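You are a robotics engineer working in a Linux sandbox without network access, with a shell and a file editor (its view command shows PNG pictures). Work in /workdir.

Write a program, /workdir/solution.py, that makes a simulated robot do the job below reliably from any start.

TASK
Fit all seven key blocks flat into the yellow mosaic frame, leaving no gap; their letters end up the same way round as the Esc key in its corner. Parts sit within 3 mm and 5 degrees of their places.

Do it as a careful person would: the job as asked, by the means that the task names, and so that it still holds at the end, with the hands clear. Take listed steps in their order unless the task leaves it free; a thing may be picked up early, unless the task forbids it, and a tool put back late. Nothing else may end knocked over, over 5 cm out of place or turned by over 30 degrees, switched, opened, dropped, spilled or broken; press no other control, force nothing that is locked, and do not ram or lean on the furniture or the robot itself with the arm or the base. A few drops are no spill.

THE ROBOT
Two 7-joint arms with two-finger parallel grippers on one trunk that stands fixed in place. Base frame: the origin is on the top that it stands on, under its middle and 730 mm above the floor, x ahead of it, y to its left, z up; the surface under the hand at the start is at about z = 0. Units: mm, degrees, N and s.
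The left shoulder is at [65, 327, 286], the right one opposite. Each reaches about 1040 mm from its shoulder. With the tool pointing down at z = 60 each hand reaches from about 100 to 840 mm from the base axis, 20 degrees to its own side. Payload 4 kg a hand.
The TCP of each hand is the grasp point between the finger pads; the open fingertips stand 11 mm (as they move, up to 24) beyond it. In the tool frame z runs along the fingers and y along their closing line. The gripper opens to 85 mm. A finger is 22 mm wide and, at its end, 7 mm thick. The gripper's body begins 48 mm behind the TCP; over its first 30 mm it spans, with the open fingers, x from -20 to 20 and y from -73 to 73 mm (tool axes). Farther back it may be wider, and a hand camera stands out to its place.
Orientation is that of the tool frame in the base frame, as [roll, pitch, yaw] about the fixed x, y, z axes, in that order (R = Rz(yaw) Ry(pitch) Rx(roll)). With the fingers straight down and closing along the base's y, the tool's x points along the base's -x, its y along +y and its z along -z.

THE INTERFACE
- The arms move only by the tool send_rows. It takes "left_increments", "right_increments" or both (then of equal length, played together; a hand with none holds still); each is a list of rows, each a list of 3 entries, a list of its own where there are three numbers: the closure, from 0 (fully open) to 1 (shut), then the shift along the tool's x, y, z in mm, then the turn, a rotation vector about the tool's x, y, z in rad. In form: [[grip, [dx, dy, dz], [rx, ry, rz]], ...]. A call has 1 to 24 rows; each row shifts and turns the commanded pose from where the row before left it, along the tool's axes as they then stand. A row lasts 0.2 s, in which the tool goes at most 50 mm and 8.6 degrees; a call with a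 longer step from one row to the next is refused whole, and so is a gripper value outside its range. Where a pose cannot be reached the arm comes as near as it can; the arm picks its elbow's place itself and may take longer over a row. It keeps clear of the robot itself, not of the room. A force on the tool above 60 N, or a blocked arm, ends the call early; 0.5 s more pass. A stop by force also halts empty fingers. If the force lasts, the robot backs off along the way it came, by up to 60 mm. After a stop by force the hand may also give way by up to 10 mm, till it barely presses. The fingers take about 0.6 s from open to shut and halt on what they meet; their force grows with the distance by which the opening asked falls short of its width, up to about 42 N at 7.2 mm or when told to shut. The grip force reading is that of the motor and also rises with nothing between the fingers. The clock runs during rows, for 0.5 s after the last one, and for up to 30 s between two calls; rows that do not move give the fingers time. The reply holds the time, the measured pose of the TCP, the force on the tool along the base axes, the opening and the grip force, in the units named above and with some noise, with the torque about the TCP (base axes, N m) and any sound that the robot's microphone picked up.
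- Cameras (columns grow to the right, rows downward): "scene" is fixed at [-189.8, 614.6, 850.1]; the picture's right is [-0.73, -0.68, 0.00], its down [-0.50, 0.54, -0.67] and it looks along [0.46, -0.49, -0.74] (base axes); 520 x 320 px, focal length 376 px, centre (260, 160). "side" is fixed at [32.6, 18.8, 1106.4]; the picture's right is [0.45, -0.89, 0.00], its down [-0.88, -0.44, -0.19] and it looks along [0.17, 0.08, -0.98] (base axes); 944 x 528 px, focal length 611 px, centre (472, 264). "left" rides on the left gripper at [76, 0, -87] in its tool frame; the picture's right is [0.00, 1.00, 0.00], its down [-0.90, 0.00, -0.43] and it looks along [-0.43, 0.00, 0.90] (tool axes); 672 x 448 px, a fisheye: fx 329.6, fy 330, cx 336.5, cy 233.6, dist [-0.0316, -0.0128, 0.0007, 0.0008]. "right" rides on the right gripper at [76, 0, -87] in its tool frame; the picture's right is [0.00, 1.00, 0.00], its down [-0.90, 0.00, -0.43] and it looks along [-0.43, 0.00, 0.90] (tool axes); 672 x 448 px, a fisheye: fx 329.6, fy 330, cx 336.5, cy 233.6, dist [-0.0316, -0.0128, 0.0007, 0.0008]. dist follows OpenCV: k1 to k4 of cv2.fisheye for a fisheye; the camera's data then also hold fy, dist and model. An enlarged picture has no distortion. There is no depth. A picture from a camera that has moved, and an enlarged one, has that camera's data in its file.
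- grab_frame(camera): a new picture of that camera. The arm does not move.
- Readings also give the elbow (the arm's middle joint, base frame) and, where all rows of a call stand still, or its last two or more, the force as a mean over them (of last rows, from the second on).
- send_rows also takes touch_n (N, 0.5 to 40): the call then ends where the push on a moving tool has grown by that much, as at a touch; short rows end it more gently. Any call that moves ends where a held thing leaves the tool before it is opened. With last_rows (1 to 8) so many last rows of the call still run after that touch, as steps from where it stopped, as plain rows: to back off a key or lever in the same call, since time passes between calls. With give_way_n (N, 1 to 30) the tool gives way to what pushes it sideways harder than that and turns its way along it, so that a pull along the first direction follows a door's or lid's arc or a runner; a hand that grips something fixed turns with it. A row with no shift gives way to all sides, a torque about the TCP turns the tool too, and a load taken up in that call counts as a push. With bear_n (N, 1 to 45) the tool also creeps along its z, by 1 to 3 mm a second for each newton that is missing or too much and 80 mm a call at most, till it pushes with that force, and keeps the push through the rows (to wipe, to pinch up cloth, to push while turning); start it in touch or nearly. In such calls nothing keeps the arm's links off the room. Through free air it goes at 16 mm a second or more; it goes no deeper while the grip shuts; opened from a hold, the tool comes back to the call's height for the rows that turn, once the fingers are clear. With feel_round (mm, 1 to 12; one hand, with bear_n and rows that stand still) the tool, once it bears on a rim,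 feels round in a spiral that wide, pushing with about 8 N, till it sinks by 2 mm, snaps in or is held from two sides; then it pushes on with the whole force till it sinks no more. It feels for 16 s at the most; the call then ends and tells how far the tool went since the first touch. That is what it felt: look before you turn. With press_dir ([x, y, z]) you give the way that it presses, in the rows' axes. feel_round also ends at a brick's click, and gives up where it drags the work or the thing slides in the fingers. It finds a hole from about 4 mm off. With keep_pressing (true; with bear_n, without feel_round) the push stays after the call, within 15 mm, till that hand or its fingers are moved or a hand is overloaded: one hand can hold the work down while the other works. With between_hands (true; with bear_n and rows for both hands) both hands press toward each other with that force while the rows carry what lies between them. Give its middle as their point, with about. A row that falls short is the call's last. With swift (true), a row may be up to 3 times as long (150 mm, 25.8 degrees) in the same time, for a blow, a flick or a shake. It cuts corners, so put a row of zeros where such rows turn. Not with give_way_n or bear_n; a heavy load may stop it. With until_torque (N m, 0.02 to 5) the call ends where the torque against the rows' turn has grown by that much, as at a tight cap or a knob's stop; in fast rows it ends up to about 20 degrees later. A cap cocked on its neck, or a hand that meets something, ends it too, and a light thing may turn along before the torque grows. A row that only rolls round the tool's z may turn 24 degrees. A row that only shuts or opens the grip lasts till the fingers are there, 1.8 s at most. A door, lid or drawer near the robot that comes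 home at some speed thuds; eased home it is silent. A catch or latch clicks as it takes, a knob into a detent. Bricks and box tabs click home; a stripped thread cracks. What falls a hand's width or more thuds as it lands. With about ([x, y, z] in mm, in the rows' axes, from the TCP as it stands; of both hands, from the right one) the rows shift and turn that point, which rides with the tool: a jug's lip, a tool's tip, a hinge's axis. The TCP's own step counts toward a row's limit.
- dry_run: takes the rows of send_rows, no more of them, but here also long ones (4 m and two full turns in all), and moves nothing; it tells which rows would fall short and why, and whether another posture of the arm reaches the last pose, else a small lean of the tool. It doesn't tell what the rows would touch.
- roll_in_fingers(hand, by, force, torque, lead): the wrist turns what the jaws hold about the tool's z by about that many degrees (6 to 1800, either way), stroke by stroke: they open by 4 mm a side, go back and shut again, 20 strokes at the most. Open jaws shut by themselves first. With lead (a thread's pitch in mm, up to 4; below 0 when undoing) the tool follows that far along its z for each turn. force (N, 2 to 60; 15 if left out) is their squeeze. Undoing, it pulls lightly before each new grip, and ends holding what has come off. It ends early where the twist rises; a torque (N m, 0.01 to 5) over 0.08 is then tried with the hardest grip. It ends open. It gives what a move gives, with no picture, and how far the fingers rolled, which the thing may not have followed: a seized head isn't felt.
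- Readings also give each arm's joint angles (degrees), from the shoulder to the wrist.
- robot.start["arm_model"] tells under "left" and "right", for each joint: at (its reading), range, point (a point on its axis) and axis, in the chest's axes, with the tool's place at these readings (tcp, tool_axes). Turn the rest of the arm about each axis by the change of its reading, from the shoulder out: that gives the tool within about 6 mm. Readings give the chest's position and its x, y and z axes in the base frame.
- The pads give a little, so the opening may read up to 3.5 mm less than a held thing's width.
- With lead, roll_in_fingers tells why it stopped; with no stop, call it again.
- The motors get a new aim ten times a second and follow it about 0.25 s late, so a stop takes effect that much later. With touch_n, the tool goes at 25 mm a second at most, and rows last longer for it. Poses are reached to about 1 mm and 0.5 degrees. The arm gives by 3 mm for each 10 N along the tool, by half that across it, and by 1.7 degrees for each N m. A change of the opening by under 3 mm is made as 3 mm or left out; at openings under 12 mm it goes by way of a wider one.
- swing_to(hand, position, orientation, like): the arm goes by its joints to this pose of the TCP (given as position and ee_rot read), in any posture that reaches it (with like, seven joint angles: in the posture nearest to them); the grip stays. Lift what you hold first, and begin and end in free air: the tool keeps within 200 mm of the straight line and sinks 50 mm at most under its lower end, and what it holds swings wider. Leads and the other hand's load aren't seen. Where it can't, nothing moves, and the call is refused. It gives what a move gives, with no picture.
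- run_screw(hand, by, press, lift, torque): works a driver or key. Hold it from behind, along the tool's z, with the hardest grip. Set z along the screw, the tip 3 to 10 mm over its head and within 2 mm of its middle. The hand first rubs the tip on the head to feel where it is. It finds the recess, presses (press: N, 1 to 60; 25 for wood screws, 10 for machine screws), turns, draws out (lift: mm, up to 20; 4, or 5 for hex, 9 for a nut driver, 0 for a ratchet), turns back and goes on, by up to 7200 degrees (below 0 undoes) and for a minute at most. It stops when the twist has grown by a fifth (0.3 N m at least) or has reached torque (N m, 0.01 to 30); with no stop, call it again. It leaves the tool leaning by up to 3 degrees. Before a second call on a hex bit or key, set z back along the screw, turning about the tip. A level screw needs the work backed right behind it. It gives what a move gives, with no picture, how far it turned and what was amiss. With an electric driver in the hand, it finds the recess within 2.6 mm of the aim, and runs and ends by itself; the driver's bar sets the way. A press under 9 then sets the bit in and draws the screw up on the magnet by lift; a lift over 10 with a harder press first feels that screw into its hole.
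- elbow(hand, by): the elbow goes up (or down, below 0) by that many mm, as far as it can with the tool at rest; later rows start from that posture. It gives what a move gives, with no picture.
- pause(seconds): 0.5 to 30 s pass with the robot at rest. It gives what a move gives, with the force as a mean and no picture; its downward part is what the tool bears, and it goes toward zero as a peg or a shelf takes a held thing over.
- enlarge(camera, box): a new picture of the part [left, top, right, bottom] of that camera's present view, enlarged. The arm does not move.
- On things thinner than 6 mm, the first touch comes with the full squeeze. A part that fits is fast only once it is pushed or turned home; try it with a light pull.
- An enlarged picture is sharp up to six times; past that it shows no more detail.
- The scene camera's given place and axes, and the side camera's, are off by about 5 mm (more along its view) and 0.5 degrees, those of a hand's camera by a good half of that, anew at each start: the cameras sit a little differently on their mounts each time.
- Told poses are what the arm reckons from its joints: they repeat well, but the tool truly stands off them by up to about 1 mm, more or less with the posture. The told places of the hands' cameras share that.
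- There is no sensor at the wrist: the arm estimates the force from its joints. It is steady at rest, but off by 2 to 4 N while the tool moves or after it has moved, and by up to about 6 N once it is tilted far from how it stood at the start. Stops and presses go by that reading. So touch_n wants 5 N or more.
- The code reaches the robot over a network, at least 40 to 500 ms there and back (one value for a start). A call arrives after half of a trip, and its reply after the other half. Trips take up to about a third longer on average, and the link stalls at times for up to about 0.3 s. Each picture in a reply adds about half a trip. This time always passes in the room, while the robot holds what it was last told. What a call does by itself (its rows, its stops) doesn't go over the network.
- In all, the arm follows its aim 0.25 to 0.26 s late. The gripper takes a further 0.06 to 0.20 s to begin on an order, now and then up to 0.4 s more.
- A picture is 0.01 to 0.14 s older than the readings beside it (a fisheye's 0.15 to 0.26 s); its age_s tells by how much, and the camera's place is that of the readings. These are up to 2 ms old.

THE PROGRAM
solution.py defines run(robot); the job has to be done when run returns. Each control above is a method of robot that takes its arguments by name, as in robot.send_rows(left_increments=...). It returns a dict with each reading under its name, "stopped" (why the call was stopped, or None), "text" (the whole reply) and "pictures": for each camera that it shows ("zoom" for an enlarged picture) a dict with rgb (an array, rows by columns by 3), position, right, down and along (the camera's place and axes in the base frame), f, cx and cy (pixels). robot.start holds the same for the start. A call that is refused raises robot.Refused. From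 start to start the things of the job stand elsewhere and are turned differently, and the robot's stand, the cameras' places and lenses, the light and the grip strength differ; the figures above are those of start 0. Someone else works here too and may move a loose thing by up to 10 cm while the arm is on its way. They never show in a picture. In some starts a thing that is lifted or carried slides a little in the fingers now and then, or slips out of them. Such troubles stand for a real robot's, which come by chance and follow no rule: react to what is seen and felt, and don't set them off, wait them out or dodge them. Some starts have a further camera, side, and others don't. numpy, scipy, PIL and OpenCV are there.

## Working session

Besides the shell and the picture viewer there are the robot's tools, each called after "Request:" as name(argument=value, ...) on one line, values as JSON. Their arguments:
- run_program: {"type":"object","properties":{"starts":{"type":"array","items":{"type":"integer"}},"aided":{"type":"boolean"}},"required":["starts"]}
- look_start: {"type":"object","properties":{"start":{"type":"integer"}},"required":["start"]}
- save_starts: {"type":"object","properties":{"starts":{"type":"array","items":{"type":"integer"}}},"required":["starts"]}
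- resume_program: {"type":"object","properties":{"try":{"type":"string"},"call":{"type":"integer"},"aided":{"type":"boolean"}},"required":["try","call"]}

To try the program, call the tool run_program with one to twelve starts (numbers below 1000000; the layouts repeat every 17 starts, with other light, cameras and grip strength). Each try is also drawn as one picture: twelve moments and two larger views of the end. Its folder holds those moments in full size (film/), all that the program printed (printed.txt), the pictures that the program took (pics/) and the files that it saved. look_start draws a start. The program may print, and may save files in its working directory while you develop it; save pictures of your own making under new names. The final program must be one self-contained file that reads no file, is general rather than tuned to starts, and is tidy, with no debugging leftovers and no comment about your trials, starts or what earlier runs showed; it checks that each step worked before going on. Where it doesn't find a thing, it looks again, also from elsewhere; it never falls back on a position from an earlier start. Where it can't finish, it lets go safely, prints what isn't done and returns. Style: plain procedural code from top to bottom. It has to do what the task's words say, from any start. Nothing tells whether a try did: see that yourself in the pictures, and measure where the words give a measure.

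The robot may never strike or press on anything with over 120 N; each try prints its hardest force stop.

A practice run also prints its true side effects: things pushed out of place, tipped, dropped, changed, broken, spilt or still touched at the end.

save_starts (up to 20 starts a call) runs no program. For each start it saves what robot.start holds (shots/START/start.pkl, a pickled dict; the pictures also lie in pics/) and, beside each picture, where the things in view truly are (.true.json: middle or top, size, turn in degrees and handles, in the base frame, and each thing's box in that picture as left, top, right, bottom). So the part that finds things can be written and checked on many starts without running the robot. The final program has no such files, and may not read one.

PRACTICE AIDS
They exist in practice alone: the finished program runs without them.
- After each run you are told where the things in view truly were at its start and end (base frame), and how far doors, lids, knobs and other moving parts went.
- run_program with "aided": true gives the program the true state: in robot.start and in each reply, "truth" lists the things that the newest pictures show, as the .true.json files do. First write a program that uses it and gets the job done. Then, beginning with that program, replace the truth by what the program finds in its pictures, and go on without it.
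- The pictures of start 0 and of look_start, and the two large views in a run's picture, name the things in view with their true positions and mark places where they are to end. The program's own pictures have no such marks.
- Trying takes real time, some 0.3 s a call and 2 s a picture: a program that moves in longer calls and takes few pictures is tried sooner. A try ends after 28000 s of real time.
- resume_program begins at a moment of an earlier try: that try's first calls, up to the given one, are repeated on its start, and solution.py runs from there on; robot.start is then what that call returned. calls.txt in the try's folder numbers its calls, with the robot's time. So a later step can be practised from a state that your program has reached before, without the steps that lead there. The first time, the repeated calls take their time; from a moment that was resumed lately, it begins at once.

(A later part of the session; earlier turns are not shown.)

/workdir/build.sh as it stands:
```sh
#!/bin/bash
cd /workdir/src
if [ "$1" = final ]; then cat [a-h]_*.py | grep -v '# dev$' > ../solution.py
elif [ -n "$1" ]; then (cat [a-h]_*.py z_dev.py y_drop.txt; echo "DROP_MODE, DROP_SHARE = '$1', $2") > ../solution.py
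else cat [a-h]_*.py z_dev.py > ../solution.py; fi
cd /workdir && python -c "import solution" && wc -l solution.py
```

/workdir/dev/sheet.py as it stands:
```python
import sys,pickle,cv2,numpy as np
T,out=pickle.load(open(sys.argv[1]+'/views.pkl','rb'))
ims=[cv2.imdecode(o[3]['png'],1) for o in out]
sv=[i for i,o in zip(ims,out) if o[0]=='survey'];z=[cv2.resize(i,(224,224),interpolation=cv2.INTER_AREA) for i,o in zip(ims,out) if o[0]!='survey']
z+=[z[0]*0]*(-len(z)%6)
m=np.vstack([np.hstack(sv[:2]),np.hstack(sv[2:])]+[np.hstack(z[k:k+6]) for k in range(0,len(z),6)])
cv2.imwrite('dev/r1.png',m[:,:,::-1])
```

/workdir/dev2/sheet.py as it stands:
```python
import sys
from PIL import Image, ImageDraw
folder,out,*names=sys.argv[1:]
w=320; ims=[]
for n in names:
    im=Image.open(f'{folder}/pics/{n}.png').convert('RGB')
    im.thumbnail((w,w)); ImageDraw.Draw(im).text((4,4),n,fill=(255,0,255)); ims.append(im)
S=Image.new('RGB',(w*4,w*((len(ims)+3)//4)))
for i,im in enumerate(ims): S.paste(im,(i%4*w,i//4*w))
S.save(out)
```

```bash
cd /workdir && grep -n "" runs/026_start104/log.txt | sed -n 1,140p | cut -c1-220
```

```text
1:1.3   > l 3  [402. 536. 400.] err [-0.28  0.03  0.3 ] q [  -4   12   36   77   -7   92 -140] F [-1.0, 0.6, -0.3] w 85.20 
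2:3.6   > l swing  [402. 537. 400.] err [ 0.02  0.33 -0.2 ] q [ -29   11    3   76    0   92 -148] F [0.6, -0.1, 0.2] w 85.20 
3:5.1   > r 4  [318. -24. 400.] err [ 0.23 -0.33  0.2 ] q [ 50  11   0  76   0  91 130] F [0.1, -0.1, 0.0] w 85.20 
4:6.1   > r swing  [318. -24. 400.] err [ 0.43  0.07 -0.2 ] q [ 50  11   0  76   0  92 130] F [0.4, -0.2, 0.2] w 85.20 
5:7.4   > l 3  [402. 536. 400.] err [-0.18  0.03 -0.3 ] q [ -28   11    3   76    0   92 -148] F [-0.2, -0.7, -0.2] w 85.20 
6:7.4 elbow 2.28
7:7.4 PIC 0 survey/scan/wide_view
8:7.4 PIC 1 scan/find_frame/close_view
9:7.4 frame 0.45 [-1.33 -1.56 -0.52 -0.46  0.02 -2.39]
10:7.4    way round 67.61 0.45 0 False
11:7.4    way round 157.61 0.72 0 False
12:7.4    way round -112.39 0.51 0 False
13:7.4    way round -22.39 0.47 0 False
14:7.4 PIC 2 survey/scan/close_view
15:7.4    try grey 12.43 0.36 True -3.26
16:7.4    try black 12.28 0.77 True -0.46
17:7.4    try cream 19.38 0.32 True 6.80
18:7.4 found [436.29 441.2   20.  ] (black 0.77 [439.02 436.01  16.66] -149.43 12.28)
19:7.4 PIC 3 survey/scan/close_view
20:7.4    try grey 1.52 0.34 True -4.56
21:7.4    try black 3.24 0.30 True 0.80
22:7.4    try cream 0.58 0.62 True -2.36
23:7.4 found [428.98 336.06  20.  ] (cream 0.62 [433.02 327.51   9.17] 153.82 0.58)
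24:7.4 PIC 4 survey/scan/close_view
25:7.4    try grey 0.07 0.70 True 8.16
26:7.4    try black 1.47 0.34 True 18.03
27:7.4    try cream 0.31 0.34 True 9.67
28:7.4 found [336.54 405.22  20.  ] (grey 0.70 [339.3 407.8  19.4] 167.39 0.07)
29:7.4 PIC 5 survey/scan/close_view
30:7.4    try orange 24.16 0.64 True 1.34
31:7.4 found [287.44 606.89  20.  ] (orange 0.64 [283.58 606.74  20.6 ] 179.85 24.16)
32:7.4 PIC 6 survey/scan/close_view
33:7.4    try red 17.36 0.71 True 0.42
34:7.4    try grey 24.04 0.26 True -4.59
35:7.4 found [351.65  56.35  20.  ] (red 0.71 [328.36  37.63  18.71] -110.34 17.36)
36:22.2   > r 5  [318. -24. 400.] err [0.33 0.17 0.  ] q [ 47  11  -2  76   0  91 149] F [-1.7, 0.0, 0.3] w 85.20 
37:22.2 elbow -7.86
38:22.2 PIC 7 survey/scan/wide_view
39:22.2 PIC 8 survey/scan/close_view
40:22.2    try green 0.48 0.67 True 14.66
41:22.2    try cream 18.15 0.24 True -8.23
42:22.2 found [ 367.53 -190.87   20.  ] (green 0.67 [ 366.05 -187.76   26.17] -89.65 0.48)
43:22.2 PIC 9 survey/scan/close_view
44:22.2    try grey 34.05 0.25 True 4.28
45:22.2    try black 29.72 0.23 True 1.22
46:22.2    try cream 45.51 0.23 True -4.77
47:22.2    try blue 67.92 0.50 True -79.32
48:22.2    try grey 68.78 0.54 True -82.72
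49:22.2    try black 112.00 0.45 True -61.42
50:22.2    try cream 111.29 0.59 True -76.67
51:22.2    try blue 91.99 0.65 True 4.88
52:22.2    try grey 136.81 0.35 True -39.88
53:22.2    try black 112.01 0.45 True -51.47
54:22.2    try cream 111.40 0.43 True -42.63
55:22.2 found [ 469.09 -102.08   20.  ] (blue 0.65 [461.35 -91.89  17.61] -71.16 91.99)
56:38.2   > l 8  [199. 572. 471.] err [-0.8   0.11  0.6 ] q [ -42   -4   16   80    1  103 -136] F [0.6, -0.3, 0.2] w 85.20 
57:38.2 elbow 14.42
58:41.6   > r 12  [291. 188. 150.] err [-0.19  0.39 -0.5 ] q [ 64  42  -2  73   1  64 120] F [-0.6, -1.1, 1.9] w 85.20 
59:41.6 elbow -12.55
60:41.6 PIC 10 ready/calibrate/close_view
61:41.6 frame 0.63 [ 5.35 -0.21  3.57  0.03  0.31 -0.14]
62:41.6    way round 157.47 0.63 0 False
63:41.6    way round -112.53 0.52 0 False
64:41.6    way round -22.53 0.48 0 False
65:41.6    way round 67.47 0.42 0 False
66:45.4   > r 10  [278. 181. 150.] err [-0.55 -0.17  0.5 ] q [73 41 12 76 -9 63 67] F [-0.5, -0.1, -0.5] w 85.20 
67:45.4 elbow 26.70
68:47.9   > r 9  [265. 174. 150.] err [-0.58 -0.05  0.1 ] q [ 82  41  27  80 -19  63  15] F [0.6, -0.8, 0.7] w 85.20 
69:47.9 elbow 65.73
70:49.2 PIC 11 ready/calibrate/close_view
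71:49.2 frame 0.70 [ 1.97  2.36  3.4   0.2  -0.13 -0.03]
72:49.2    way round 157.44 0.70 0 False
73:49.2    way round -112.56 0.50 0 False
74:49.2    way round -22.56 0.46 0 False
75:49.2    way round 67.44 0.47 0 False
76:52.7   > r 10  [262. 186. 150.] err [-0.07  0.22 -0.1 ] q [ 85  43  32  77 -23  65 -43] F [-1.3, -1.4, 0.3] w 85.20 
77:52.7 elbow 79.66
78:56.5   > r 9  [259. 199. 150.] err [-0.48  0.27  0.3 ] q [  90   46   40   75  -29   69 -100] F [-1.4, -1.1, 0.8] w 85.20 
79:56.5 elbow 100.76
80:58.0 PIC 12 ready/calibrate/close_view
81:58.0 frame 0.60 [ 1.06 -2.79  3.24 -0.19 -0.04  0.03]
82:58.0    way round 157.46 0.60 0 False
83:58.0    way round -112.54 0.51 0 False
84:58.0    way round -22.54 0.53 0 False
85:58.0    way round 67.46 0.47 0 False
86:58.0 calibration [ -0.3   -2.2    2.46   0.19   0.13   0.07 269.37 187.99 157.45] [-0.07 -0.05  0.43 -0.02  0.7   0.12  0.06 -0.01  0.04  0.07  0.19 -0.19  0.01  0.07 -0.3   0.33  0.54  0.08]
87:62.0   > r 12  [395. -76. 138.] err [-0.21 -0.12  0.19] q [  60   29   33  107  -20   49 -107] F [-1.8, 1.0, -0.5] w 85.20 
88:62.0 elbow 76.09
89:63.3 PIC 13 move_block/look_at/close_view
90:65.6   > r 6  [527. -78. 138.] err [-0.9  -0.4   0.39] q [  41   39   23   83  -17   60 -105] F [-1.9, -0.3, 1.6] w 85.20 
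91:65.6 elbow 57.03
92:65.6 PIC 14 move_block/look_at/close_view
93:65.6    try blue 92.22 0.63 True 0.48
94:65.6 found [461.35 -91.89  17.61] (blue 0.63 [459.81 -92.43  12.9 ] -71.15 92.22)
95:65.6 stereo blue 0.60 [-0.4   0.83 -0.22 -0.26  0.14  0.53] -0.32 92.48
96:65.6 stereo blue 0.59 [-0.47  5.56 -1.71 -0.44  0.13  0.84] -0.27 92.43
97:65.6 plan blue right False 46.22 90 18.40 [ 19.05 -37.27   4.5  -69.28 -69.28 -69.28] [ 28. 468.  46.   1.   2.  -9.] [  71.  391.   27.  -59.   11. -101.]
98:65.6 dry run every row is in reach
99:77.5   > r 10  [495. -96. 130.] err [-0.83 -0.03  0.78] q [ 33  35   9  90  -6  54 -58] F [-0.2, 0.1, 1.1] w 34.10 
100:77.5 elbow 18.69
101:79.9   > r 9  [ 464. -115.  122.] err [-1.02 -0.4   0.26] q [ 23  33  -6  97   3  51 -12] F [-0.2, -0.3, 1.7] w 34.10 
102:79.9 elbow -21.70
103:79.9 PIC 15 move_block/take/close_view
104:79.9 last look blue 0.64 [-0.3   0.    0.43 -0.   -0.04 -0.  ]
105:81.6   > r 3  [ 462. -114.   78.] err [-1.12 -0.03  0.14] q [ 24  37  -5  99   4  45 -13] F [-1.0, -1.4, 1.6] w 34.10 
106:84.3   > r 10 touch_n [ 462. -114.   46.] err [-0.06  0.47  0.01] q [ 24  41  -5 101   4  40 -12] F [-0.8, 0.1, 1.8] w 34.10 
107:85.8   > r 2  [ 462. -114.   46.] err [-0.06  0.47  0.11] q [ 24  41  -5 101   4  40 -12] F [-0.6, -0.1, 2.0] w 18.50 
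108:87.1   > r 3  [ 461. -115.  104.] err [-0.56 -0.43 -0.23] q [ 23  35  -6  98   3  48 -12] F [-0.4, -0.7, 0.5] w 18.50 
109:91.0   > r 16  [420. -94.  84.] err [-0.02  0.39 -0.29] q [ 103   62   47  118   38   29 -137] F [-2.1, -1.9, -1.3] w 18.50 
110:91.0 elbow 192.25
111:97.5   > r 17 touch_n [421. -94.  28.] err [1.   0.9  5.02] q [  76   60    8  115   73   54 -172] F [-1.9, -1.2, 0.1] w 18.50 stopped in row 17 (right hand): the force on the tool changed by as much as was asked; th
112:98.8   > r 2  [421. -94.  28.] err [-0.1  0.   0. ] q [  76   60    8  115   73   54 -172] F [-1.9, -1.6, -0.6] w 34.50 
113:100.3   > r 4  [387. -74.  51.] err [-0.15 -0.19  0.47] q [  80   56    5  114   66   58 -168] F [-1.4, -1.3, -1.5] w 34.50 
114:101.4   > r 2  [386. -75.  82.] err [-0.55 -0.59  0.38] q [  80   52    5  115   65   60 -165] F [-1.6, -2.1, -1.0] w 34.50 
115:106.1   > r 16  [420. -38. 133.] err [ 0.6  -0.66  0.23] q [ 15  37 -36  96  26  54 -37] F [-0.8, -0.8, 1.3] w 85.20 
116:106.1 elbow -104.82
117:107.7 PIC 16 move_block/look_at/close_view
118:109.9   > r 6  [ 474. -158.  133.] err [-0.07 -0.7   0.13] q [ 10  31 -17 100  11  49  -8] F [-0.8, -0.2, 1.3] w 85.20 
119:109.9 elbow -50.53
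120:109.9 PIC 17 move_block/look_at/close_view
121:109.9    try blue 1.30 0.65 True 0.34
122:109.9    try blue 1.27 0.65 True 0.47
123:109.9 found [460.47 -90.66  12.47] (blue 0.65 [455.13 -88.01  12.39] -119.88 1.27)
124:109.9 stereo blue 0.63 [ 0.03 -1.27 -0.7  -1.79 -0.25  0.03] 0.36 0.59
125:109.9 stereo blue 0.63 [ 0.04 -1.24 -0.6  -1.83 -0.28  0.05] 0.36 0.61
126:109.9 stereo blue 0.63 [ 0.31 -6.97 -0.76 -0.62  0.13 -0.05] 0.36 0.64
127:109.9 plan blue right True -29.27 0 15.80 [ -0.   -0.   44.8   0.  180.    0. ] [ 31. 463.  45.   1.   0.  30.] [ 71. 512.  56.   0.   0. -94.]
128:109.9 dry run every row is in reach
129:115.5   > r 7  [456. -93. 120.] err [-0.7  -0.34 -0.31] q [ 13  35 -26  98  19  50  12] F [-0.8, -1.8, 2.0] w 31.60 
130:115.5 elbow -78.06
131:116.8 PIC 18 move_block/take/close_view
132:116.8 last look blue 0.68 [ 0.16 -0.15 -0.   -0.   -0.    0.05]
133:118.5   > r 3  [456. -93.  77.] err [-0.34 -0.49 -0.02] q [ 20  38 -15 101  13  42  17] F [-0.5, -0.3, 2.7] w 31.60 
134:121.0   > r 9 touch_n [455. -92.  45.] err [-0.39 -0.02  0.18] q [ 20  41 -14 102  14  38  17] F [0.0, 0.5, 1.9] w 31.60 
135:122.5   > r 2  [455. -92.  46.] err [-0.39 -0.02  0.58] q [ 20  41 -14 102  14  38  17] F [0.0, 0.7, 2.2] w 16.00 
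136:123.8   > r 3  [456. -92. 103.] err [0.21 0.28 0.04] q [ 19  35 -16  99  12  46  19] F [-1.2, -0.7, -0.3] w 16.00 
137:127.3   > r 14  [224. 154. 103.] err [-0.22 -0.76  0.8 ] q [ 75  39   7  89  -6  51 -87] F [-0.3, -1.1, 1.2] w 16.00 
138:127.3 elbow 16.09
139:127.3 PIC 19 fit_in/measure_load/close_view
140:127.3 held blue 0.69 [ 1.4   1.15  0.35 -0.02  0.15 -0.13] -0.35
```

```bash
cd /workdir && cat > solution.py <<'EOF'
def run(robot):
    r = robot.start
    for k, v in r.items():
        if k.startswith("left") or k in ("stopped", "clock", "text"):
            print(k, v)
    for t in r.get("truth", []):
        print(t)
    p = robot.enlarge(camera="left", box=[200, 120, 470, 390])
    for t in p.get("truth", []):
        print(t)
    robot.grab_frame(camera="side")
EOF
```

```text
(no output)
```

Request:
resume_program(try="025_start104", call=90, aided=true)

```text
start 104: the program ran to its end; ended at 182 s after 2 calls; force stops 0; side effects: mosaic red is still touched; picture: runs/027_start104/film.png
truly, at the start (base frame, mm): mosaic frame middle [270.0, 189.0, 14.0], turned 157.0 degrees; blue key block middle [462.0, -84.0, 18.0], turned -71.0 degrees; red key block middle [321.0, 38.0, 24.0], turned -111.0 degrees; cream key block middle [429.0, 327.0, 17.0], turned 154.0 degrees; green key block middle [364.0, -185.0, 26.0], turned -90.0 degrees; black key block middle [439.0, 445.0, 22.0], turned -149.0 degrees; orange key block middle [281.0, 616.0, 22.0], turned 180.0 degrees; grey key block middle [322.0, 404.0, 26.0], turned 167.0 degrees; left block board middle [298.0, 480.0, 5.0], turned -90.0 degrees; right block board middle [296.0, -108.0, 5.0], turned -73.0 degrees
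truly, at the end (base frame, mm): mosaic frame middle [270.0, 189.0, 14.0], turned 157.0 degrees; blue key block middle [244.0, 158.0, 28.0], turned 157.0 degrees; red key block middle [268.0, 160.0, 45.0], turned 157.0 degrees; cream key block middle [429.0, 327.0, 17.0], turned 154.0 degrees; green key block middle [358.0, -189.0, 26.0], turned -91.0 degrees; black key block middle [439.0, 445.0, 22.0], turned -149.0 degrees; orange key block middle [281.0, 616.0, 22.0], turned 180.0 degrees; grey key block middle [322.0, 404.0, 26.0], turned 167.0 degrees; right block board middle [292.0, -111.0, 5.0], turned -74.0 degrees; left block board middle [298.0, 480.0, 5.0], turned -90.0 degrees
re': [268.0, 160.0, 45.0], 'size': [57.0, 57.0, 33.0], 'yaw': 157.0, 'tilt': 1, 'foot_top_z': [28.0, 62.0]}
{'name': 'cream key block', 'centre': [429.0, 327.0, 17.0], 'size': [57.0, 57.0, 33.0], 'yaw': 154.0, 'tilt': 0, 'foot_top_z': [0.0, 33.0]}
{'name': 'green key block', 'centre': [358.0, -189.0, 26.0], 'size': [38.0, 76.0, 33.0], 'yaw': -91.0, 'tilt': 0, 'foot_top_z': [9.0, 42.0]}
{'name': 'black key block', 'centre': [439.0, 445.0, 22.0], 'size': [38.0, 76.0, 33.0], 'yaw': -149.0, 'tilt': 13, 'foot_top_z': [-3.0, 47.0]}
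{'name': 'orange key block', 'centre': [281.0, 616.0, 22.0], 'size': [57.0, 38.0, 33.0], 'yaw': 180.0, 'tilt': 23, 'foot_top_z': [0.0, 45.0]}
{'name': 'grey key block', 'centre': [322.0, 404.0, 26.0], 'size': [57.0, 57.0, 33.0], 'yaw': 167.0, 'tilt': 0, 'foot_top_z': [9.0, 42.0]}
{'name': 'right block board', 'centre': [292.0, -111.0, 5.0], 'size': [250.0, 240.0, 9.0], 'yaw': -74.0, 'tilt': 0, 'foot_top_z': [0.0, 9.0]}
{'name': 'left block board', 'centre': [298.0, 480.0, 5.0], 'size': [250.0, 240.0, 9.0], 'yaw': -90.0, 'tilt': 0, 'foot_top_z': [0.0, 9.0]}
{'name': 'mosaic frame', 'centre': [270.0, 189.0, 14.0], 'size': [159.0, 159.0, 29.0], 'yaw': 157.0, 'tilt': 0, 'foot_top_z': [0.0, 29.0]}
{'name': 'blue key block', 'centre': [244.0, 158.0, 28.0], 'size': [76.0, 38.0, 33.0], 'yaw': 157.0, 'tilt': 0, 'foot_top_z': [11.0, 44.0]}
{'name': 'red key block', 'centre': [268.0, 160.0, 45.0], 'size': [57.0, 57.0, 33.0], 'yaw': 157.0, 'tilt': 1, 'foot_top_z': [28.0, 62.0]}
{'name': 'cream key block', 'centre': [429.0, 327.0, 17.0], 'size': [57.0, 57.0, 33.0], 'yaw': 154.0, 'tilt': 0, 'foot_top_z': [0.0, 33.0]}
{'name': 'green key block', 'centre': [358.0, -189.0, 26.0], 'size': [38.0, 76.0, 33.0], 'yaw': -91.0, 'tilt': 0, 'foot_top_z': [9.0, 42.0]}
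{'name': 'black key block', 'centre': [439.0, 445.0, 22.0], 'size': [38.0, 76.0, 33.0], 'yaw': -149.0, 'tilt': 13, 'foot_top_z': [-3.0, 47.0]}
{'name': 'orange key block', 'centre': [281.0, 616.0, 22.0], 'size': [57.0, 38.0, 33.0], 'yaw': 180.0, 'tilt': 23, 'foot_top_z': [0.0, 45.0]}
{'name': 'grey key block', 'centre': [322.0, 404.0, 26.0], 'size': [57.0, 57.0, 33.0], 'yaw': 167.0, 'tilt': 0, 'foot_top_z': [9.0, 42.0]}
{'name': 'right block board', 'centre': [292.0, -111.0, 5.0], 'size': [250.0, 240.0, 9.0], 'yaw': -74.0, 'tilt': 0, 'foot_top_z': [0.0, 9.0]}
{'name': 'left block board', 'centre': [298.0, 480.0, 5.0], 'size': [250.0, 240.0, 9.0], 'yaw': -90.0, 'tilt': 0, 'foot_top_z': [0.0, 9.0]}
```

```bash
cd /workdir && cat > solution.py <<'EOF'
def run(robot):
    r = robot.start
    print({k: v for k, v in r.items() if k in ("stopped", "clock", "left_position", "left_ee_rot", "right_position", "right_ee_rot", "left_gripper_width", "right_gripper_width", "left_wrist_force", "right_wrist_force")})
    p = robot.grab_frame(camera="side")
EOF
grep -n "def is_seated" -A14 dev2/final_024.py; grep -n "def place_is_free" -A12 dev2/final_024.py; grep -n "def track_frame" -A32 dev2/final_024.py
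```

```text
1250:def is_seated(name, pose):
1251-    return gap_between(BLOCKS[name], pose, place_of(name)) < IN_PLACE
1252-
1253-
1254-def two_view_fit(views, name, spot, guesses):
1255-    """The best fit to both views, from poses whose distance from the last camera is unsure, and its support.
1256-    A fit that reaches into the table has none."""
1257-    model, sights, fits = BLOCKS[name], [view_of(name, view, spot) for view in views], []
1258-    for guess in guesses:
1259-        ray = middle_of(model, guess) - views[1]["camera"][:3, 3]
1260-        pose, support = best_fit(sights, model, [shift(*ray / norm(ray) * way) @ guess for way in (0, 2, -2, 4, -4, 6)])
1261-        fits.append((pose, support * (lowest_of(model, pose) > SUNKEN)))
1262-    return max(fits, key=lambda fit: fit[1])
1263-
1264-
1114:def place_is_free(name):
1115-    return not any(touching(BLOCKS[name], place_of(name), BLOCKS[other], pose, -2.5)
1116-                   for other, pose in state["loose"].items() if other != name)
1117-
1118-
1119-def cost_to_hold(name, pose, grasp):
1120-    """The cost of a grasp on a block that rests in this attitude; infinite if it leans too far or meets the surface."""
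1121-    tool = pose @ grasp["tool"]
1122-    lowest = min(lowest_of(hand_model(grasp["width"] + play), tool) for play in (0, TAKING_PLAY))
1123-    clearance = lowest - lowest_of(BLOCKS[name], pose)
1124-    if tilt_of(tool @ DOWN) > STEEPEST_TOOL + 5 or clearance < 3:
1125-        return np.inf
1126-    return grasp["cost"] + tilt_of(tool @ DOWN) / 10 + max(0, 13 - clearance)
871:def track_frame(hand):
872-    """Bring the frame's pose up to date; gives the view as seen from the frame, or None if that has been moved."""
873-    view = close_view(hand, frame_top(), 110)
874-    pose = fit_frame(view, state["frame"], FLAT_CHANGE)
875-    if pose is not None and gap_between(FRAME, level(pose, 0), state["frame"]) < 12:
876-        state["frame"] = level(pose, 0)
877-        return dict(view, camera=inv(pose) @ view["camera"])
878-    if not find_frame(hand, *table_map(wide_view(hand))):
879-        state["frame_lost"] = True
880-        raise Setback("the frame is not where it was")
881-    return None
882-
883-
884-def calibrate(hand):
885-    """Find how the camera sits on the hand, and which way round the frame lies, from three sides.
886-    Each further try looks from other ones."""
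887-    sights, side = [], np.copysign(1, spin_of(hand))
888-    veer, height = ((0, 150), (30, 175), (-30, 135))[state["calibrations"][hand] % 3]
889-    state["calibrations"][hand] += 1
890-    for spin in (120 * side, 0, -120 * side):
891-        travel(hand, view_pose(hand, state["frame"][:3, 3], spin + veer, height))
892-        view = close_view(hand, frame_top(), 120)
893-        pose = fit_frame(view, state["frame"], ANY_CHANGE)
894-        if pose is None:
895-            state["frame_lost"] = True
896-            raise Setback("the frame is not where it was")
897-        pose = right_way_round(view, pose)
898-        state["frame"] = level(pose, 0)
899-        sights.append((view["told"], inv(view["camera"]) @ pose))
900-
901-    def misses(guess):
902-        correction, frame = shift(*guess[:3]) @ turn(*guess[3:6]), shift(*guess[6:8]) @ turn(z=guess[8])
903-        errors = [inv(frame) @ told @ correction @ sight for told, sight in sights]
```

Request:
resume_program(try="025_start104", call=66)

```text
start 104: the program ran to its end; ended at 142 s after 1 calls; force stops 0; side effects: mosaic blue is still touched; picture: runs/028_start104/film.png
truly, at the start (base frame, mm): mosaic frame middle [270.0, 189.0, 14.0], turned 157.0 degrees; blue key block middle [462.0, -84.0, 18.0], turned -71.0 degrees; red key block middle [321.0, 38.0, 24.0], turned -111.0 degrees; cream key block middle [429.0, 327.0, 17.0], turned 154.0 degrees; green key block middle [364.0, -185.0, 26.0], turned -90.0 degrees; black key block middle [439.0, 445.0, 22.0], turned -149.0 degrees; orange key block middle [281.0, 616.0, 22.0], turned 180.0 degrees; grey key block middle [322.0, 404.0, 26.0], turned 167.0 degrees; left block board middle [298.0, 480.0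, 5.0], turned -90.0 degrees; right block board middle [296.0, -108.0, 5.0], turned -73.0 degrees
truly, at the end (base frame, mm): mosaic frame middle [270.0, 189.0, 14.0], turned 157.0 degrees; blue key block middle [241.0, 159.0, 32.0], turned 157.0 degrees; red key block middle [319.0, 38.0, 23.0], turned -113.0 degrees; cream key block middle [429.0, 327.0, 17.0], turned 154.0 degrees; green key block middle [358.0, -189.0, 26.0], turned -91.0 degrees; black key block middle [439.0, 445.0, 22.0], turned -149.0 degrees; orange key block middle [281.0, 616.0, 22.0], turned 180.0 degrees; grey key block middle [322.0, 404.0, 26.0], turned 167.0 degrees; right block board middle [292.0, -111.0, 5.0], turned -74.0 degrees; left block board middle [298.0, 480.0, 5.0], turned -90.0 degrees
{'stopped': "stopped in row 8 (right hand): the force on the tool changed by as much as was asked; the commanded pose now lies on the row's line, as far along as the tool got", 'clock': 141.2, 'left_position': [200.1, 572.4, 470.3], 'left_ee_rot': [-179.9, 0.0, -165.0], 'left_wrist_force': [-0.5, -0.4, 0.9], 'left_gripper_width': 85.2, 'right_position': [230.7, 153.7, 60.7], 'right_ee_rot': [179.9, 6.5, -22.7], 'right_wrist_force': [-0.5, -1.5, 1.9], 'right_gripper_width': 16.0}
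```

Request:
resume_program(try="025_start104", call=72)

```text
start 104: the program ran to its end; ended at 151 s after 1 calls; force stops 0; side effects: none; picture: runs/029_start104/film.png
truly, at the start (base frame, mm): mosaic frame middle [270.0, 189.0, 14.0], turned 157.0 degrees; blue key block middle [462.0, -84.0, 18.0], turned -71.0 degrees; red key block middle [321.0, 38.0, 24.0], turned -111.0 degrees; cream key block middle [429.0, 327.0, 17.0], turned 154.0 degrees; green key block middle [364.0, -185.0, 26.0], turned -90.0 degrees; black key block middle [439.0, 445.0, 22.0], turned -149.0 degrees; orange key block middle [281.0, 616.0, 22.0], turned 180.0 degrees; grey key block middle [322.0, 404.0, 26.0], turned 167.0 degrees; left block board middle [298.0, 480.0, 5.0], turned -90.0 degrees; right block board middle [296.0, -108.0, 5.0], turned -73.0 degrees
truly, at the end (base frame, mm): mosaic frame middle [270.0, 189.0, 14.0], turned 157.0 degrees; blue key block middle [243.0, 158.0, 28.0], turned 157.0 degrees; red key block middle [319.0, 38.0, 23.0], turned -113.0 degrees; cream key block middle [429.0, 327.0, 17.0], turned 154.0 degrees; green key block middle [358.0, -189.0, 26.0], turned -91.0 degrees; black key block middle [439.0, 445.0, 22.0], turned -149.0 degrees; orange key block middle [281.0, 616.0, 22.0], turned 180.0 degrees; grey key block middle [322.0, 404.0, 26.0], turned 167.0 degrees; left block board middle [298.0, 480.0, 5.0], turned -90.0 degrees; right block board middle [292.0, -111.0, 5.0], turned -74.0 degrees
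{'stopped': None, 'clock': 150.5, 'left_position': [200.0, 572.2, 470.3], 'left_ee_rot': [-179.8, 0.0, -165.0], 'left_wrist_force': [-0.6, -0.4, 1.0], 'left_gripper_width': 85.2, 'right_position': [286.8, 275.0, 160.6], 'right_ee_rot': [-179.6, 0.5, -21.1], 'right_wrist_force': [-0.8, -0.6, 0.1], 'right_gripper_width': 85.2}
```

```bash
cd /workdir && cat > solution.py <<'EOF'
def run(robot):
    r = robot.start
    print({k: v for k, v in r.items() if k in ("stopped", "clock", "right_position", "right_ee_rot", "right_gripper_width")})
    p = robot.enlarge(camera="right", box=[200, 120, 470, 390])
    for t in p.get("truth", []):
        if "blue" in t["name"]:
            print(t)
EOF
grep -n "IN_PLACE\|ALL_THE_WAY\|WEAK_SUPPORT" dev2/final_024.py | head -20; sed -n 330,440p dev2/final_024.py; python dev2/sheet.py runs/025_start104 dev2/x.png 065_zoom 067_zoom 072_zoom 079_zoom 080_zoom 089_zoom 092_zoom
```

```text
779:WEAK_SUPPORT, FAIR_SUPPORT, SURE_SUPPORT = 0.35, 0.42, 0.6
865:    pose = fit_frame(view, guess, ANY_CHANGE, WEAK_SUPPORT)
1236:IN_PLACE, ALL_THE_WAY = 3.5, 5.0
1251:    return gap_between(BLOCKS[name], pose, place_of(name)) < IN_PLACE
1277:    if support < WEAK_SUPPORT:
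1290:    if support < WEAK_SUPPORT or gap_between(model, pose, expected) > 6:
1316:    if support < WEAK_SUPPORT or not holds(hand):
1340:    if ALL_THE_WAY < height() < LOW_CAP[-1][1] - 3:
1342:    if insist and ALL_THE_WAY < height() < LOW_CAP[-1][1] + 2:
1345:    return height() < ALL_THE_WAY
1400:        if support < WEAK_SUPPORT or not is_seated(name, pose) or not has_colour(sights[0], name, pose):

def changed(model, pose, change):
    middle = middle_of(model, pose)
    return shift(*middle + change[:3]) @ turn(*np.degrees(change[3:] / LEVER)) @ shift(*-middle) @ pose


def fit_pose(views, model, pose, free=ANY_CHANGE, reaches=(1.2, 0.8, 0.5)):
    """Pull the model's edges onto those in the pictures. Gives the pose and its support: the share of edges met,
    on the whole and in the weakest part."""
    scale = pixels_per_mm(views[0], middle_of(model, pose))
    for reach in np.maximum(np.repeat(reaches, 2) * scale, 1.8):
        step = max(0.6, reach / 7)
        count = int(np.ceil(reach / step))
        index, slopes, contrast, strength = edge_strengths(views, model, pose, step, count)
        if len(index) < 30:
            return pose, 0.0
        steps, rows = np.arange(-count, count + 1) * step, np.arange(len(index))
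        best = (strength * (1 + np.minimum(contrast[:, 1:-1], 0.4)) * np.exp(-(steps / reach) ** 2)).argmax(axis=1)
        before, peak, after = (contrast[rows, best + k] for k in range(3))
        between = (before - after) / np.minimum(2 * (before + after) - 4 * peak, -1e-6)
        misses = offsets = steps[best] + step * np.clip(between, -0.5, 0.5)
        strength, slopes = strength[rows, best], slopes @ free
        for _ in range(4):
            weighted = slopes.T * strength / (1 + (misses / (0.35 * reach)) ** 2) ** 2
            change = np.linalg.solve(weighted @ slopes + 0.01 * scale ** 2 * np.eye(len(weighted)), weighted @ offsets)
            misses = offsets - slopes @ change
        pose = changed(model, pose, free @ change)
    met = strength * np.exp(-(misses / max(0.4 * scale, 1.2)) ** 2)
    parts = model["parts"][index]
    by_part = (np.bincount(parts, met) + 4 * met.mean()) / (np.bincount(parts) + 4)
    return pose, (met.mean() + by_part.min()) / 2


def rival_poses(views, model, pose, free):
    """Other poses nearby that meet many edges, found by a swarm that climbs the edges' strength."""
    scale = pixels_per_mm(views[0], middle_of(model, pose))
    step = max(0.6, 0.2 * scale)
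    reach = int(6 * scale / step)
    index, slopes, _, strength = edge_strengths(views, model, pose, step, reach)
    if len(index) < 30:
        return []
    slopes, rows = slopes @ free / step, np.arange(len(index))
    basis = inv(np.linalg.cholesky(slopes.T @ slopes / len(rows) + 0.01 * np.eye(slopes.shape[1]))).T
    slopes = slopes @ basis
    swarm = np.random.default_rng(0).normal(0, reach / 4 / np.sqrt(len(basis)), (400, len(basis)))
    for width in (3.0, 2.0, 1.3):
        hills = np.minimum(gaussian_filter1d(strength, width) * width * 2.5, 1)
        rise = np.gradient(hills, axis=1)
        for _ in range(8):
            columns = np.clip(swarm @ slopes.T + reach + 0.5, 0, 2 * reach).astype(int)
            swarm += 2 * width ** 2 * rise[rows, columns] @ slopes / len(rows)
    leaders = []
    for member in swarm[np.argsort(-hills[rows, columns].sum(axis=1))]:
        if len(leaders) < 3 and all(norm(member - leader) > 1.5 for leader in leaders):
            leaders.append(member)
    return [changed(model, pose, free @ basis @ leader) for leader in leaders]


def best_fit(views, model, poses, free=ANY_CHANGE):
    """The best fit at or near any of the poses, and its support."""
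    fits = sorted((fit_pose(views, model, pose, free) for pose in poses), key=lambda fit: -fit[1])
    best, seeds = fits[0], [pose for pose, _ in fits[:2]]
    for _ in range(4):
        rivals = [fit_pose(views, model, rival, free, (0.8, 0.5))
                  for seed in seeds for rival in rival_poses(views, model, seed, free)]
        last, best = best, max(rivals + [best], key=lambda fit: fit[1])
        if best[1] < last[1] + 0.01:
            break
        seeds = [best[0]]
    return best


# ---------------------------------------------------------------- telling a block in any attitude

# Red less green and green less blue, over the brightness; black, grey and cream are all plain.
TINTS = {"red": (0.56, 0.04), "orange": (0.41, 0.2), "green": (-0.3, 0.3), "blue": (-0.12, -0.2), "plain": (0.07, 0.09)}
DIRECTIONS, CELL, HALF_CELLS, LEEWAY = 12, 1.5, 56, 16


def has_colour(view, name, pose):
    """Whether the keys show the block's colour, as far as they show at all."""
    model = BLOCKS[name]
    points = model["paint"][visible(view, model, pose, model["paint"])]
    if len(points) < 4:
        return True
    colours = sample(view, project(view, apply(pose, points))[None], 1)[0]
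    tint = np.median(-np.diff(colours, axis=1) / (colours.max(axis=1, keepdims=True) + 20), axis=0)
    return min(TINTS, key=lambda kind: norm(tint - TINTS[kind])) == (name if name in TINTS else "plain")


def edge_tensor(colours):
    """Each cell's squared contrast, and the same times the cosine and sine of twice its direction."""
    light = norm(colours, axis=2, keepdims=True) + 60
    across, down = (cv2.Sobel(colours, -1, *order, scale=0.25) / light for order in ((1, 0), (0, 1)))
    return [part.sum(axis=2) for part in (across ** 2 + down ** 2, across ** 2 - down ** 2, 2 * across * down)]


def edge_maps(view, plane):
    """How much edge of each direction there is in the cells of a square patch of the plane."""
    steps = (np.arange(3 * (2 * HALF_CELLS + 1)) - 3 * HALF_CELLS - 1) * CELL / 3
    pixels = project(view, apply(plane, np.stack(np.meshgrid(steps, steps, [0]), axis=-1)[:, :, 0]))
    patch = sample(view, pixels, 0.3 * pixels_per_mm(view, plane[:3, 3]))
    total, cosine, sine = (cv2.GaussianBlur(part, (0, 0), 1.0) for part in edge_tensor(patch))
    strength = np.hypot(cosine, sine) / (total + 0.05 ** 2) * in_picture(view, pixels)
    angle = np.arctan2(sine, cosine)
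    maps = [strength * np.exp(-5 - 5 * np.cos(angle - 2 * np.pi * k / DIRECTIONS)) for k in range(DIRECTIONS)]
    maps = np.array([cv2.GaussianBlur(cv2.dilate(one, np.ones((3, 3))), (0, 0), 1.5)[1::3, 1::3] for one in maps])
    return np.uint8(100 + 150 * (maps - 0.6 * maps.mean(axis=0)))


def sphere_points(count):
```

Request:
resume_program(try="025_start104", call=62, aided=true)

```text
start 104: the program ran to its end; ended at 134 s after 1 calls; force stops 0; side effects: mosaic blue is still touched; picture: runs/030_start104/film.png
truly, at the start (base frame, mm): mosaic frame middle [270.0, 189.0, 14.0], turned 157.0 degrees; blue key block middle [462.0, -84.0, 18.0], turned -71.0 degrees; red key block middle [321.0, 38.0, 24.0], turned -111.0 degrees; cream key block middle [429.0, 327.0, 17.0], turned 154.0 degrees; green key block middle [364.0, -185.0, 26.0], turned -90.0 degrees; black key block middle [439.0, 445.0, 22.0], turned -149.0 degrees; orange key block middle [281.0, 616.0, 22.0], turned 180.0 degrees; grey key block middle [322.0, 404.0, 26.0], turned 167.0 degrees; left block board middle [298.0, 480.0, 5.0], turned -90.0 degrees; right block board middle [296.0, -108.0, 5.0], turned -73.0 degrees
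truly, at the end (base frame, mm): mosaic frame middle [270.0, 189.0, 14.0], turned 157.0 degrees; blue key block middle [238.0, 158.0, 74.0], turned 158.0 degrees; red key block middle [319.0, 38.0, 23.0], turned -113.0 degrees; cream key block middle [429.0, 327.0, 17.0], turned 154.0 degrees; green key block middle [358.0, -189.0, 26.0], turned -91.0 degrees; black key block middle [439.0, 445.0, 22.0], turned -149.0 degrees; orange key block middle [281.0, 616.0, 22.0], turned 180.0 degrees; grey key block middle [322.0, 404.0, 26.0], turned 167.0 degrees; right block board middle [292.0, -111.0, 5.0], turned -74.0 degrees; left block board middle [298.0, 480.0, 5.0], turned -90.0 degrees
{'stopped': None, 'clock': 133.6, 'right_position': [223.6, 153.7, 102.2], 'right_ee_rot': [-179.9, -0.1, -22.2], 'right_gripper_width': 16.0}
{'name': 'blue key block', 'centre': [237.0, 158.0, 74.0], 'size': [76.0, 38.0, 33.0], 'yaw': 158.0, 'tilt': 1, 'foot_top_z': [57.0, 91.0]}
```

View /workdir/dev2/x.png

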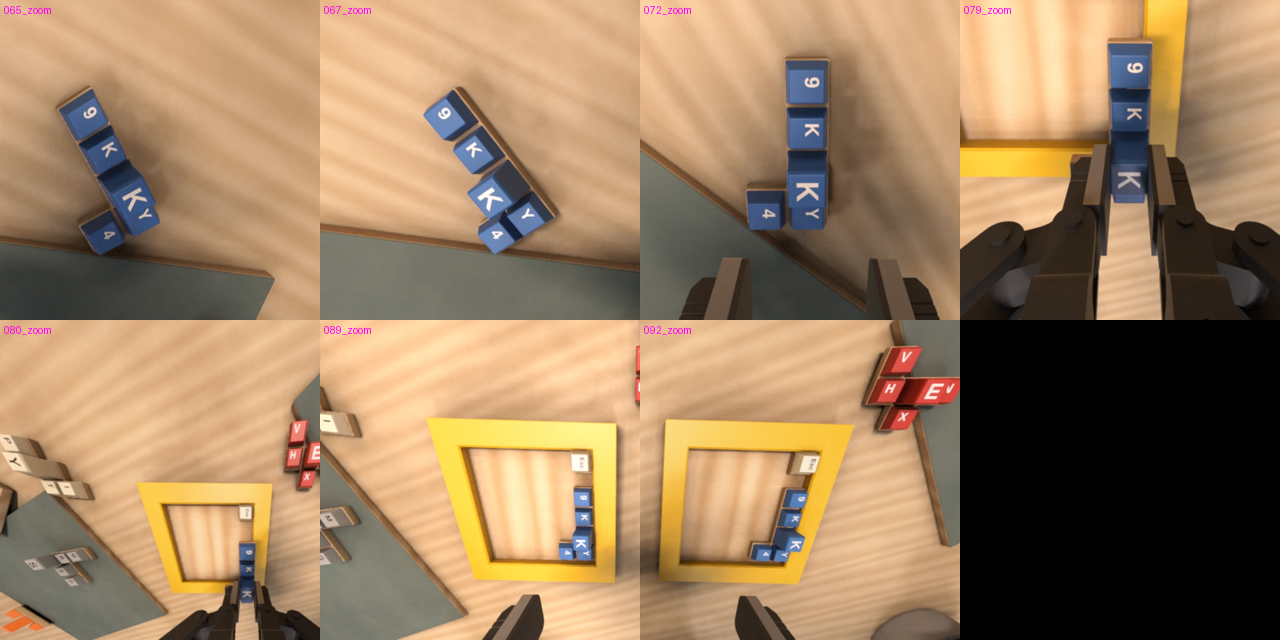

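```bash
cd /workdir && ./build.sh final && md5sum solution.py && cat runs/025_start104/pics/079_zoom.json && grep -n "def close_view" -B22 -A22 solution.py && grep -n "def view_of" -A12 solution.py && grep -n "def fit_frame" -A28 solution.py && sed -n 1230,1302p solution.py; ls dev2; sed -n 140,175p runs/026_start104/log.txt | cut -c1-200
```

```text
1513 solution.py
0cef4f92bb578952a8ad2b18ed513491  solution.py
{"position": [294.0, 123.8, 188.7], "right": [-0.3765, -0.9264, -0.0022], "down": [-0.8376, 0.3394, 0.4281], "along": [-0.3958, 0.1631, -0.9038], "f": 645.3, "cx": 355.9, "cy": 225.0, "age_s": 0.212}799-    return [thing for name, thing in things.items() if name != but]
800-
801-
802-def view_of(name, view, spot):
803-    """The view with all the solids that may hide parts of the named thing at that spot."""
804-    near = [model["planes"] @ inv(pose) for model, pose in known_things(name) if norm(pose[:2, 3] - spot[:2]) < 130]
805-    return dict(view, cover=np.concatenate([view["cover"], view["load"], *near]))
806-
807-
808-def hand_view(hand, picture):
809-    view = make_view(picture, state["correction"].get(hand, np.eye(4)))
810-    fingers = [planes_of(*solid) for solid in finger_solids(state["reading"][hand + "_gripper_width"])]
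811-    view.update(cover=np.array(fingers) @ inv(tool_pose(hand)), load=np.zeros((0, 6, 4)))
812-    if state["load"] is not None:
813-        view["load"] = BLOCKS[state["load"][0]]["planes"] @ inv(tool_pose(hand) @ state["load"][1])
814-    return view
815-
816-
817-def wide_view(hand):
818-    return hand_view(hand, state["robot"].grab_frame(camera=hand)["pictures"][hand])
819-
820-
821:def close_view(hand, spot, radius):
822-    """An enlarged picture of what lies within the radius of the spot."""
823-    camera = tool_pose(hand) @ state["mount"][hand] @ state["correction"].get(hand, np.eye(4))
824-    lens = dict(state["lens"][hand], camera=camera)
825-    size = np.array(lens["image"].shape[1::-1])
826-    half = lens["focal"][0] * np.arctan(radius / norm(spot - camera[:3, 3]))
827-    pixel = np.clip(project(lens, spot), 0, size)
828-    box = np.clip([pixel - half, pixel + half], 0, size).astype(int).ravel().tolist()
829-    return hand_view(hand, state["robot"].enlarge(camera=hand, box=box)["pictures"]["zoom"])
830-
831-
832-def fit_frame(view, guess, free, least=FAIR_SUPPORT):
833-    """The frame's pose near the guess or, if that fit is not sure, where the view shows a yellow ring; or None."""
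834-    views = [view_of("frame", view, guess[:3, 3])]
835-
836-    def fit_from(seed):
837-        rough = [fit_pose(views, FRAME, seed @ shift(*offset), free, (5, 3, 2))[0] for offset in [(0, 0), *5 * SQUARE]]
838-        return best_fit(views, FRAME, [seed] + rough, free)
839-
840-    pose, support = fit_from(guess)
841-    if support < SURE_SUPPORT:
842-        seed = frame_guess(*table_map(view))
843-        quarters = round(turn_of(inv(seed) @ guess)[2] / 90)
802:def view_of(name, view, spot):
803-    """The view with all the solids that may hide parts of the named thing at that spot."""
804-    near = [model["planes"] @ inv(pose) for model, pose in known_things(name) if norm(pose[:2, 3] - spot[:2]) < 130]
805-    return dict(view, cover=np.concatenate([view["cover"], view["load"], *near]))
806-
807-
808-def hand_view(hand, picture):
809-    view = make_view(picture, state["correction"].get(hand, np.eye(4)))
810-    fingers = [planes_of(*solid) for solid in finger_solids(state["reading"][hand + "_gripper_width"])]
811-    view.update(cover=np.array(fingers) @ inv(tool_pose(hand)), load=np.zeros((0, 6, 4)))
812-    if state["load"] is not None:
813-        view["load"] = BLOCKS[state["load"][0]]["planes"] @ inv(tool_pose(hand) @ state["load"][1])
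814-    return view
832:def fit_frame(view, guess, free, least=FAIR_SUPPORT):
833-    """The frame's pose near the guess or, if that fit is not sure, where the view shows a yellow ring; or None."""
834-    views = [view_of("frame", view, guess[:3, 3])]
835-
836-    def fit_from(seed):
837-        rough = [fit_pose(views, FRAME, seed @ shift(*offset), free, (5, 3, 2))[0] for offset in [(0, 0), *5 * SQUARE]]
838-        return best_fit(views, FRAME, [seed] + rough, free)
839-
840-    pose, support = fit_from(guess)
841-    if support < SURE_SUPPORT:
842-        seed = frame_guess(*table_map(view))
843-        quarters = round(turn_of(inv(seed) @ guess)[2] / 90)
844-        pose, support = max((pose, support), fit_from(seed @ turn(z=90 * quarters)), key=lambda fit: fit[1])
845-    return pose if support > least and abs(pose[2, 3]) < 25 and tilt_of(pose) < 5 else None
846-
847-
848-def right_way_round(view, pose):
849-    """The quarter turn of the frame that shows the Esc key and the placed blocks; one already settled is favoured."""
850-    loose = [BLOCKS[name]["planes"] @ inv(block) for name, block in state["loose"].items()]
851-    view = dict(view, cover=np.concatenate([view["cover"], view["load"], *loose]))
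852-
853-    def evidence(turned):
854-        settled = bool(state["correction"]) and norm(turn_of(inv(turned) @ state["frame"])) < 45
855-        colours = sum(has_colour(view, name, place_of(name, turned)) for name in state["placed"])
856-        return fit_pose([view], FRAME, turned)[1] + colours + 0.15 * settled
857-
858-    return max((pose @ turn(z=angle) for angle in (0, 90, 180, 270)), key=evidence)
859-
860-
                return hand, grasp, goal
    raise Setback("no hand can take it as it lies")


# ---------------------------------------------------------------- moving the blocks

IN_PLACE, ALL_THE_WAY = 3.5, 5.0
MOST_TRIES = 8


def holds(hand):
    return abs(state["reading"][hand + "_gripper_width"] - state["grasp"]["width"] + 0.5) < 3.5


def lose(name, pose):
    state["loose"].pop(name, None)
    state["placed"].discard(name)
    state["last_seen"][name] = pose


def is_seated(name, pose):
    return gap_between(BLOCKS[name], pose, place_of(name)) < IN_PLACE


def two_view_fit(views, name, spot, guesses):
    """The best fit to both views, from poses whose distance from the last camera is unsure, and its support.
    A fit that reaches into the table has none."""
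    model, sights, fits = BLOCKS[name], [view_of(name, view, spot) for view in views], []
    for guess in guesses:
        ray = middle_of(model, guess) - views[1]["camera"][:3, 3]
        pose, support = best_fit(sights, model, [shift(*ray / norm(ray) * way) @ guess for way in (0, 2, -2, 4, -4, 6)])
        fits.append((pose, support * (lowest_of(model, pose) > SUNKEN)))
    return max(fits, key=lambda fit: fit[1])


def look_at(hand, name):
    """Measure a loose block's pose from two sides; each further try looks from other ones."""
    expected = state["loose"][name]
    spot, views = middle_of(BLOCKS[name], expected), []
    for tool in two_view_poses(hand, spot, wrap(spin_of(hand) + 100 * (state["tries"][name] > 1)), CLOSE_HEIGHT):
        travel(hand, tool)
        views.append(close_view(hand, spot, 66))
    guesses = [pose for _, pose, _ in block_fits(views[1], [name], spot, [expected])]
    if not guesses:
        lose(name, expected)
        raise Setback("it is not where it was")
    state["loose"][name], support = two_view_fit(views, name, spot, guesses + [expected])
    if support < WEAK_SUPPORT:
        state["loose"][name] = guesses[0]
        raise Setback("its two views do not agree")


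def take(hand, name, grasp):
    """Take the block, after a last look, and lift it. Should it need taking again, another grasp is preferred."""
    grasp["cost"] += 10
    model, expected = BLOCKS[name], state["loose"][name]
    state["grasp"], state["opening"][hand] = grasp, grasp["width"] + TAKING_PLAY
    travel(hand, expected @ grasp["tool"] @ shift(z=-STAND_OFF))
    spot, across = middle_of(model, expected), np.column_stack([changes_of(tool_pose(hand))[:, :2], ANY_CHANGE[5]])
    pose, support = best_fit([view_of(name, close_view(hand, spot, 66), spot)], model, [expected], across)
    if support < WEAK_SUPPORT or gap_between(model, pose, expected) > 6:
        raise Setback("it has been moved")
    state["loose"][name], tool = pose, pose @ grasp["tool"]
    move(hand, line(state["aim"][hand], tool @ shift(z=-32)))
    if not feel_to(hand, tool) and norm((inv(tool) @ tool_pose(hand))[:3, 3]) > 2.5:
        raise Setback("the fingers met something on their way")
    set_opening(hand, 0.0)
    if not holds(hand):
        raise Setback("the fingers did not close on it")
    state["load"], state["taken_from"] = (name, inv(grasp["tool"])), state["loose"].pop(name)
    rise(hand)


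cal_test.py
cal_test2.py
chk019.py
chk020.py
chk024.py
cl_a.txt
cl_b.txt
cmp_look.py
ct_a.txt
ct_b.txt
ed.py
final_019.py
final_020.py
final_022.py
final_024.py
fitdims.py
lint.py
one.py
r1.png
rep42.py
rep42b.py
rep60.py
rep60b.py
rep65.py
s42.png
s43.png
s60.png
s65.png
sheet.py
sol_011.py
sol_012.py
sol_017.py
sol_023.py
src_012
src_018
src_019
src_020
src_022
sum.sh
sum2.py
t1.py
t2.py
t3.py
t4.py
t5.py
t6.py
t7.py
t_elbow.py
t_ff.py
t_moved.py
t_pole.py
t_relay.py
t_stuck.py
t_under.py
t_wall.py
u.py
x.png
127.3 held blue 0.69 [ 1.4   1.15  0.35 -0.02  0.15 -0.13] -0.35
127.3 PIC 20 fit_in/track_frame/close_view
127.3 frame 0.59 [-0.    0.27  0.01  0.    0.    0.03]
130.5   > r 2  [224. 156.  96.] err [-0.44 -0.33  1.2 ] q [ 75  40   7  89  -6  50 -87] F [-0.3, -0.8, 1.3] w 16.00 
132.4   > r 6 touch_n [224. 156.  76.] err [-0.34 -0.13 -0.55] q [ 75  41   7  90  -6  47 -88] F [0.0, -2.0, 2.2] w 16.00 
134.7   > r 8 touch_n [224. 157.  56.] err [0.57 0.75 4.05] q [ 75  43   7  91  -7  44 -87] F [-1.4, -2.1, 8.7] w 16.00 
134.7 touch [ 0.24 -0.91 -0.05  0.28  0.05 -0.14]
134.7 touch [ 0.24 -0.91 -0.05  0.28  0.05 -0.14]
136.4   > r 2  [224. 157.  56.] err [0.37 0.95 4.05] q [ 75  43   7  91  -7  44 -87] F [-1.5, -0.5, 1.4] w 22.80 
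137.5   > r 2  [224. 156.  83.] err [ 0.67 -0.35  0.47] q [ 75  41   7  90  -7  48 -87] F [-0.4, -0.7, 0.5] w 22.80 
139.7   > r 5  [218. 115. 160.] err [ 0.42 -0.56 -0.5 ] q [ 76  30   9  94  -6  55 -90] F [-1.4, -1.5, 0.6] w 85.20 
139.7 elbow 17.46
139.7 PIC 21 check_mosaic/track_frame/close_view
139.7 frame 0.58 [-0.06 -0.17 -0.19  0.    0.   -0.03]
143.6   > r 7  [295. 273. 159.] err [ 1.12 -0.23 -0.6 ] q [ 71  54   9  47  -8  78 -90] F [-1.3, -1.8, 0.9] w 85.20 
143.6 elbow 14.03
143.6 PIC 22 check_mosaic/track_frame/close_view
143.6 frame 0.62 [ 0.44 -0.24  0.06  0.    0.    0.04]
143.6 check blue 0.65 True 1.84 [ 0.24 -1.48  0.11 -0.69 -0.61 -0.42]
146.8   > r 7  [360.  97. 138.] err [ 0.32 -0.66 -0.51] q [ 62  37  12  85  -9  57 -87] F [-0.4, 1.1, 1.4] w 85.20 
146.8 elbow 27.06
146.8 PIC 23 move_block/look_at/close_view
149.0   > r 6  [274.  -3. 138.] err [-0.35 -0.21 -0.21] q [ 66  23  12 112  -7  45 -89] F [0.6, 0.7, 0.4] w 85.20 
149.0 elbow 22.34
149.0 PIC 24 move_block/look_at/close_view
149.0    try red 16.73 0.46 True -0.44
149.0    try red 15.18 0.74 True -0.06
149.0 found [328.36  37.63  18.71] (red 0.74 [320.65  38.53  17.34] -114.33 15.18)
149.0 stereo red 0.57 [-0.51 -0.21 -0.81  0.33 -0.11 -0.11] -1.08 15.48
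149.0 stereo red 0.57 [-0.57 -1.22 -0.65 -1.61  0.16  1.23] -1.14 15.52
149.0 stereo red 0.30 [ 1.49 -3.74 -0.68 -3.25  1.08 -2.09] 0.55 14.62
149.0 plan red right True -27.78 0 15.80 [ -0.   -0.   44.8   0.  180.    0. ] [ 63. 510.  49. -11.  11.   4.] [ 67. 530.  56.   0.   0. -90.]
149.0 dry run every row is in reach
155.1   > r 10  [295.  28. 129.] err [ 0.4  -0.17 -0.62] q [ 60  31   0  99   5  54 -50] F [-2.2, -0.8, 0.0] w 31.60 
155.1 elbow -3.42
157.7   > r 9  [312.  64. 121.] err [ 0.76 -0.13 -0.13] q [ 57  41 -10  85  18  66  -9] F [-2.5, -2.6, 0.8] w 31.60 
```

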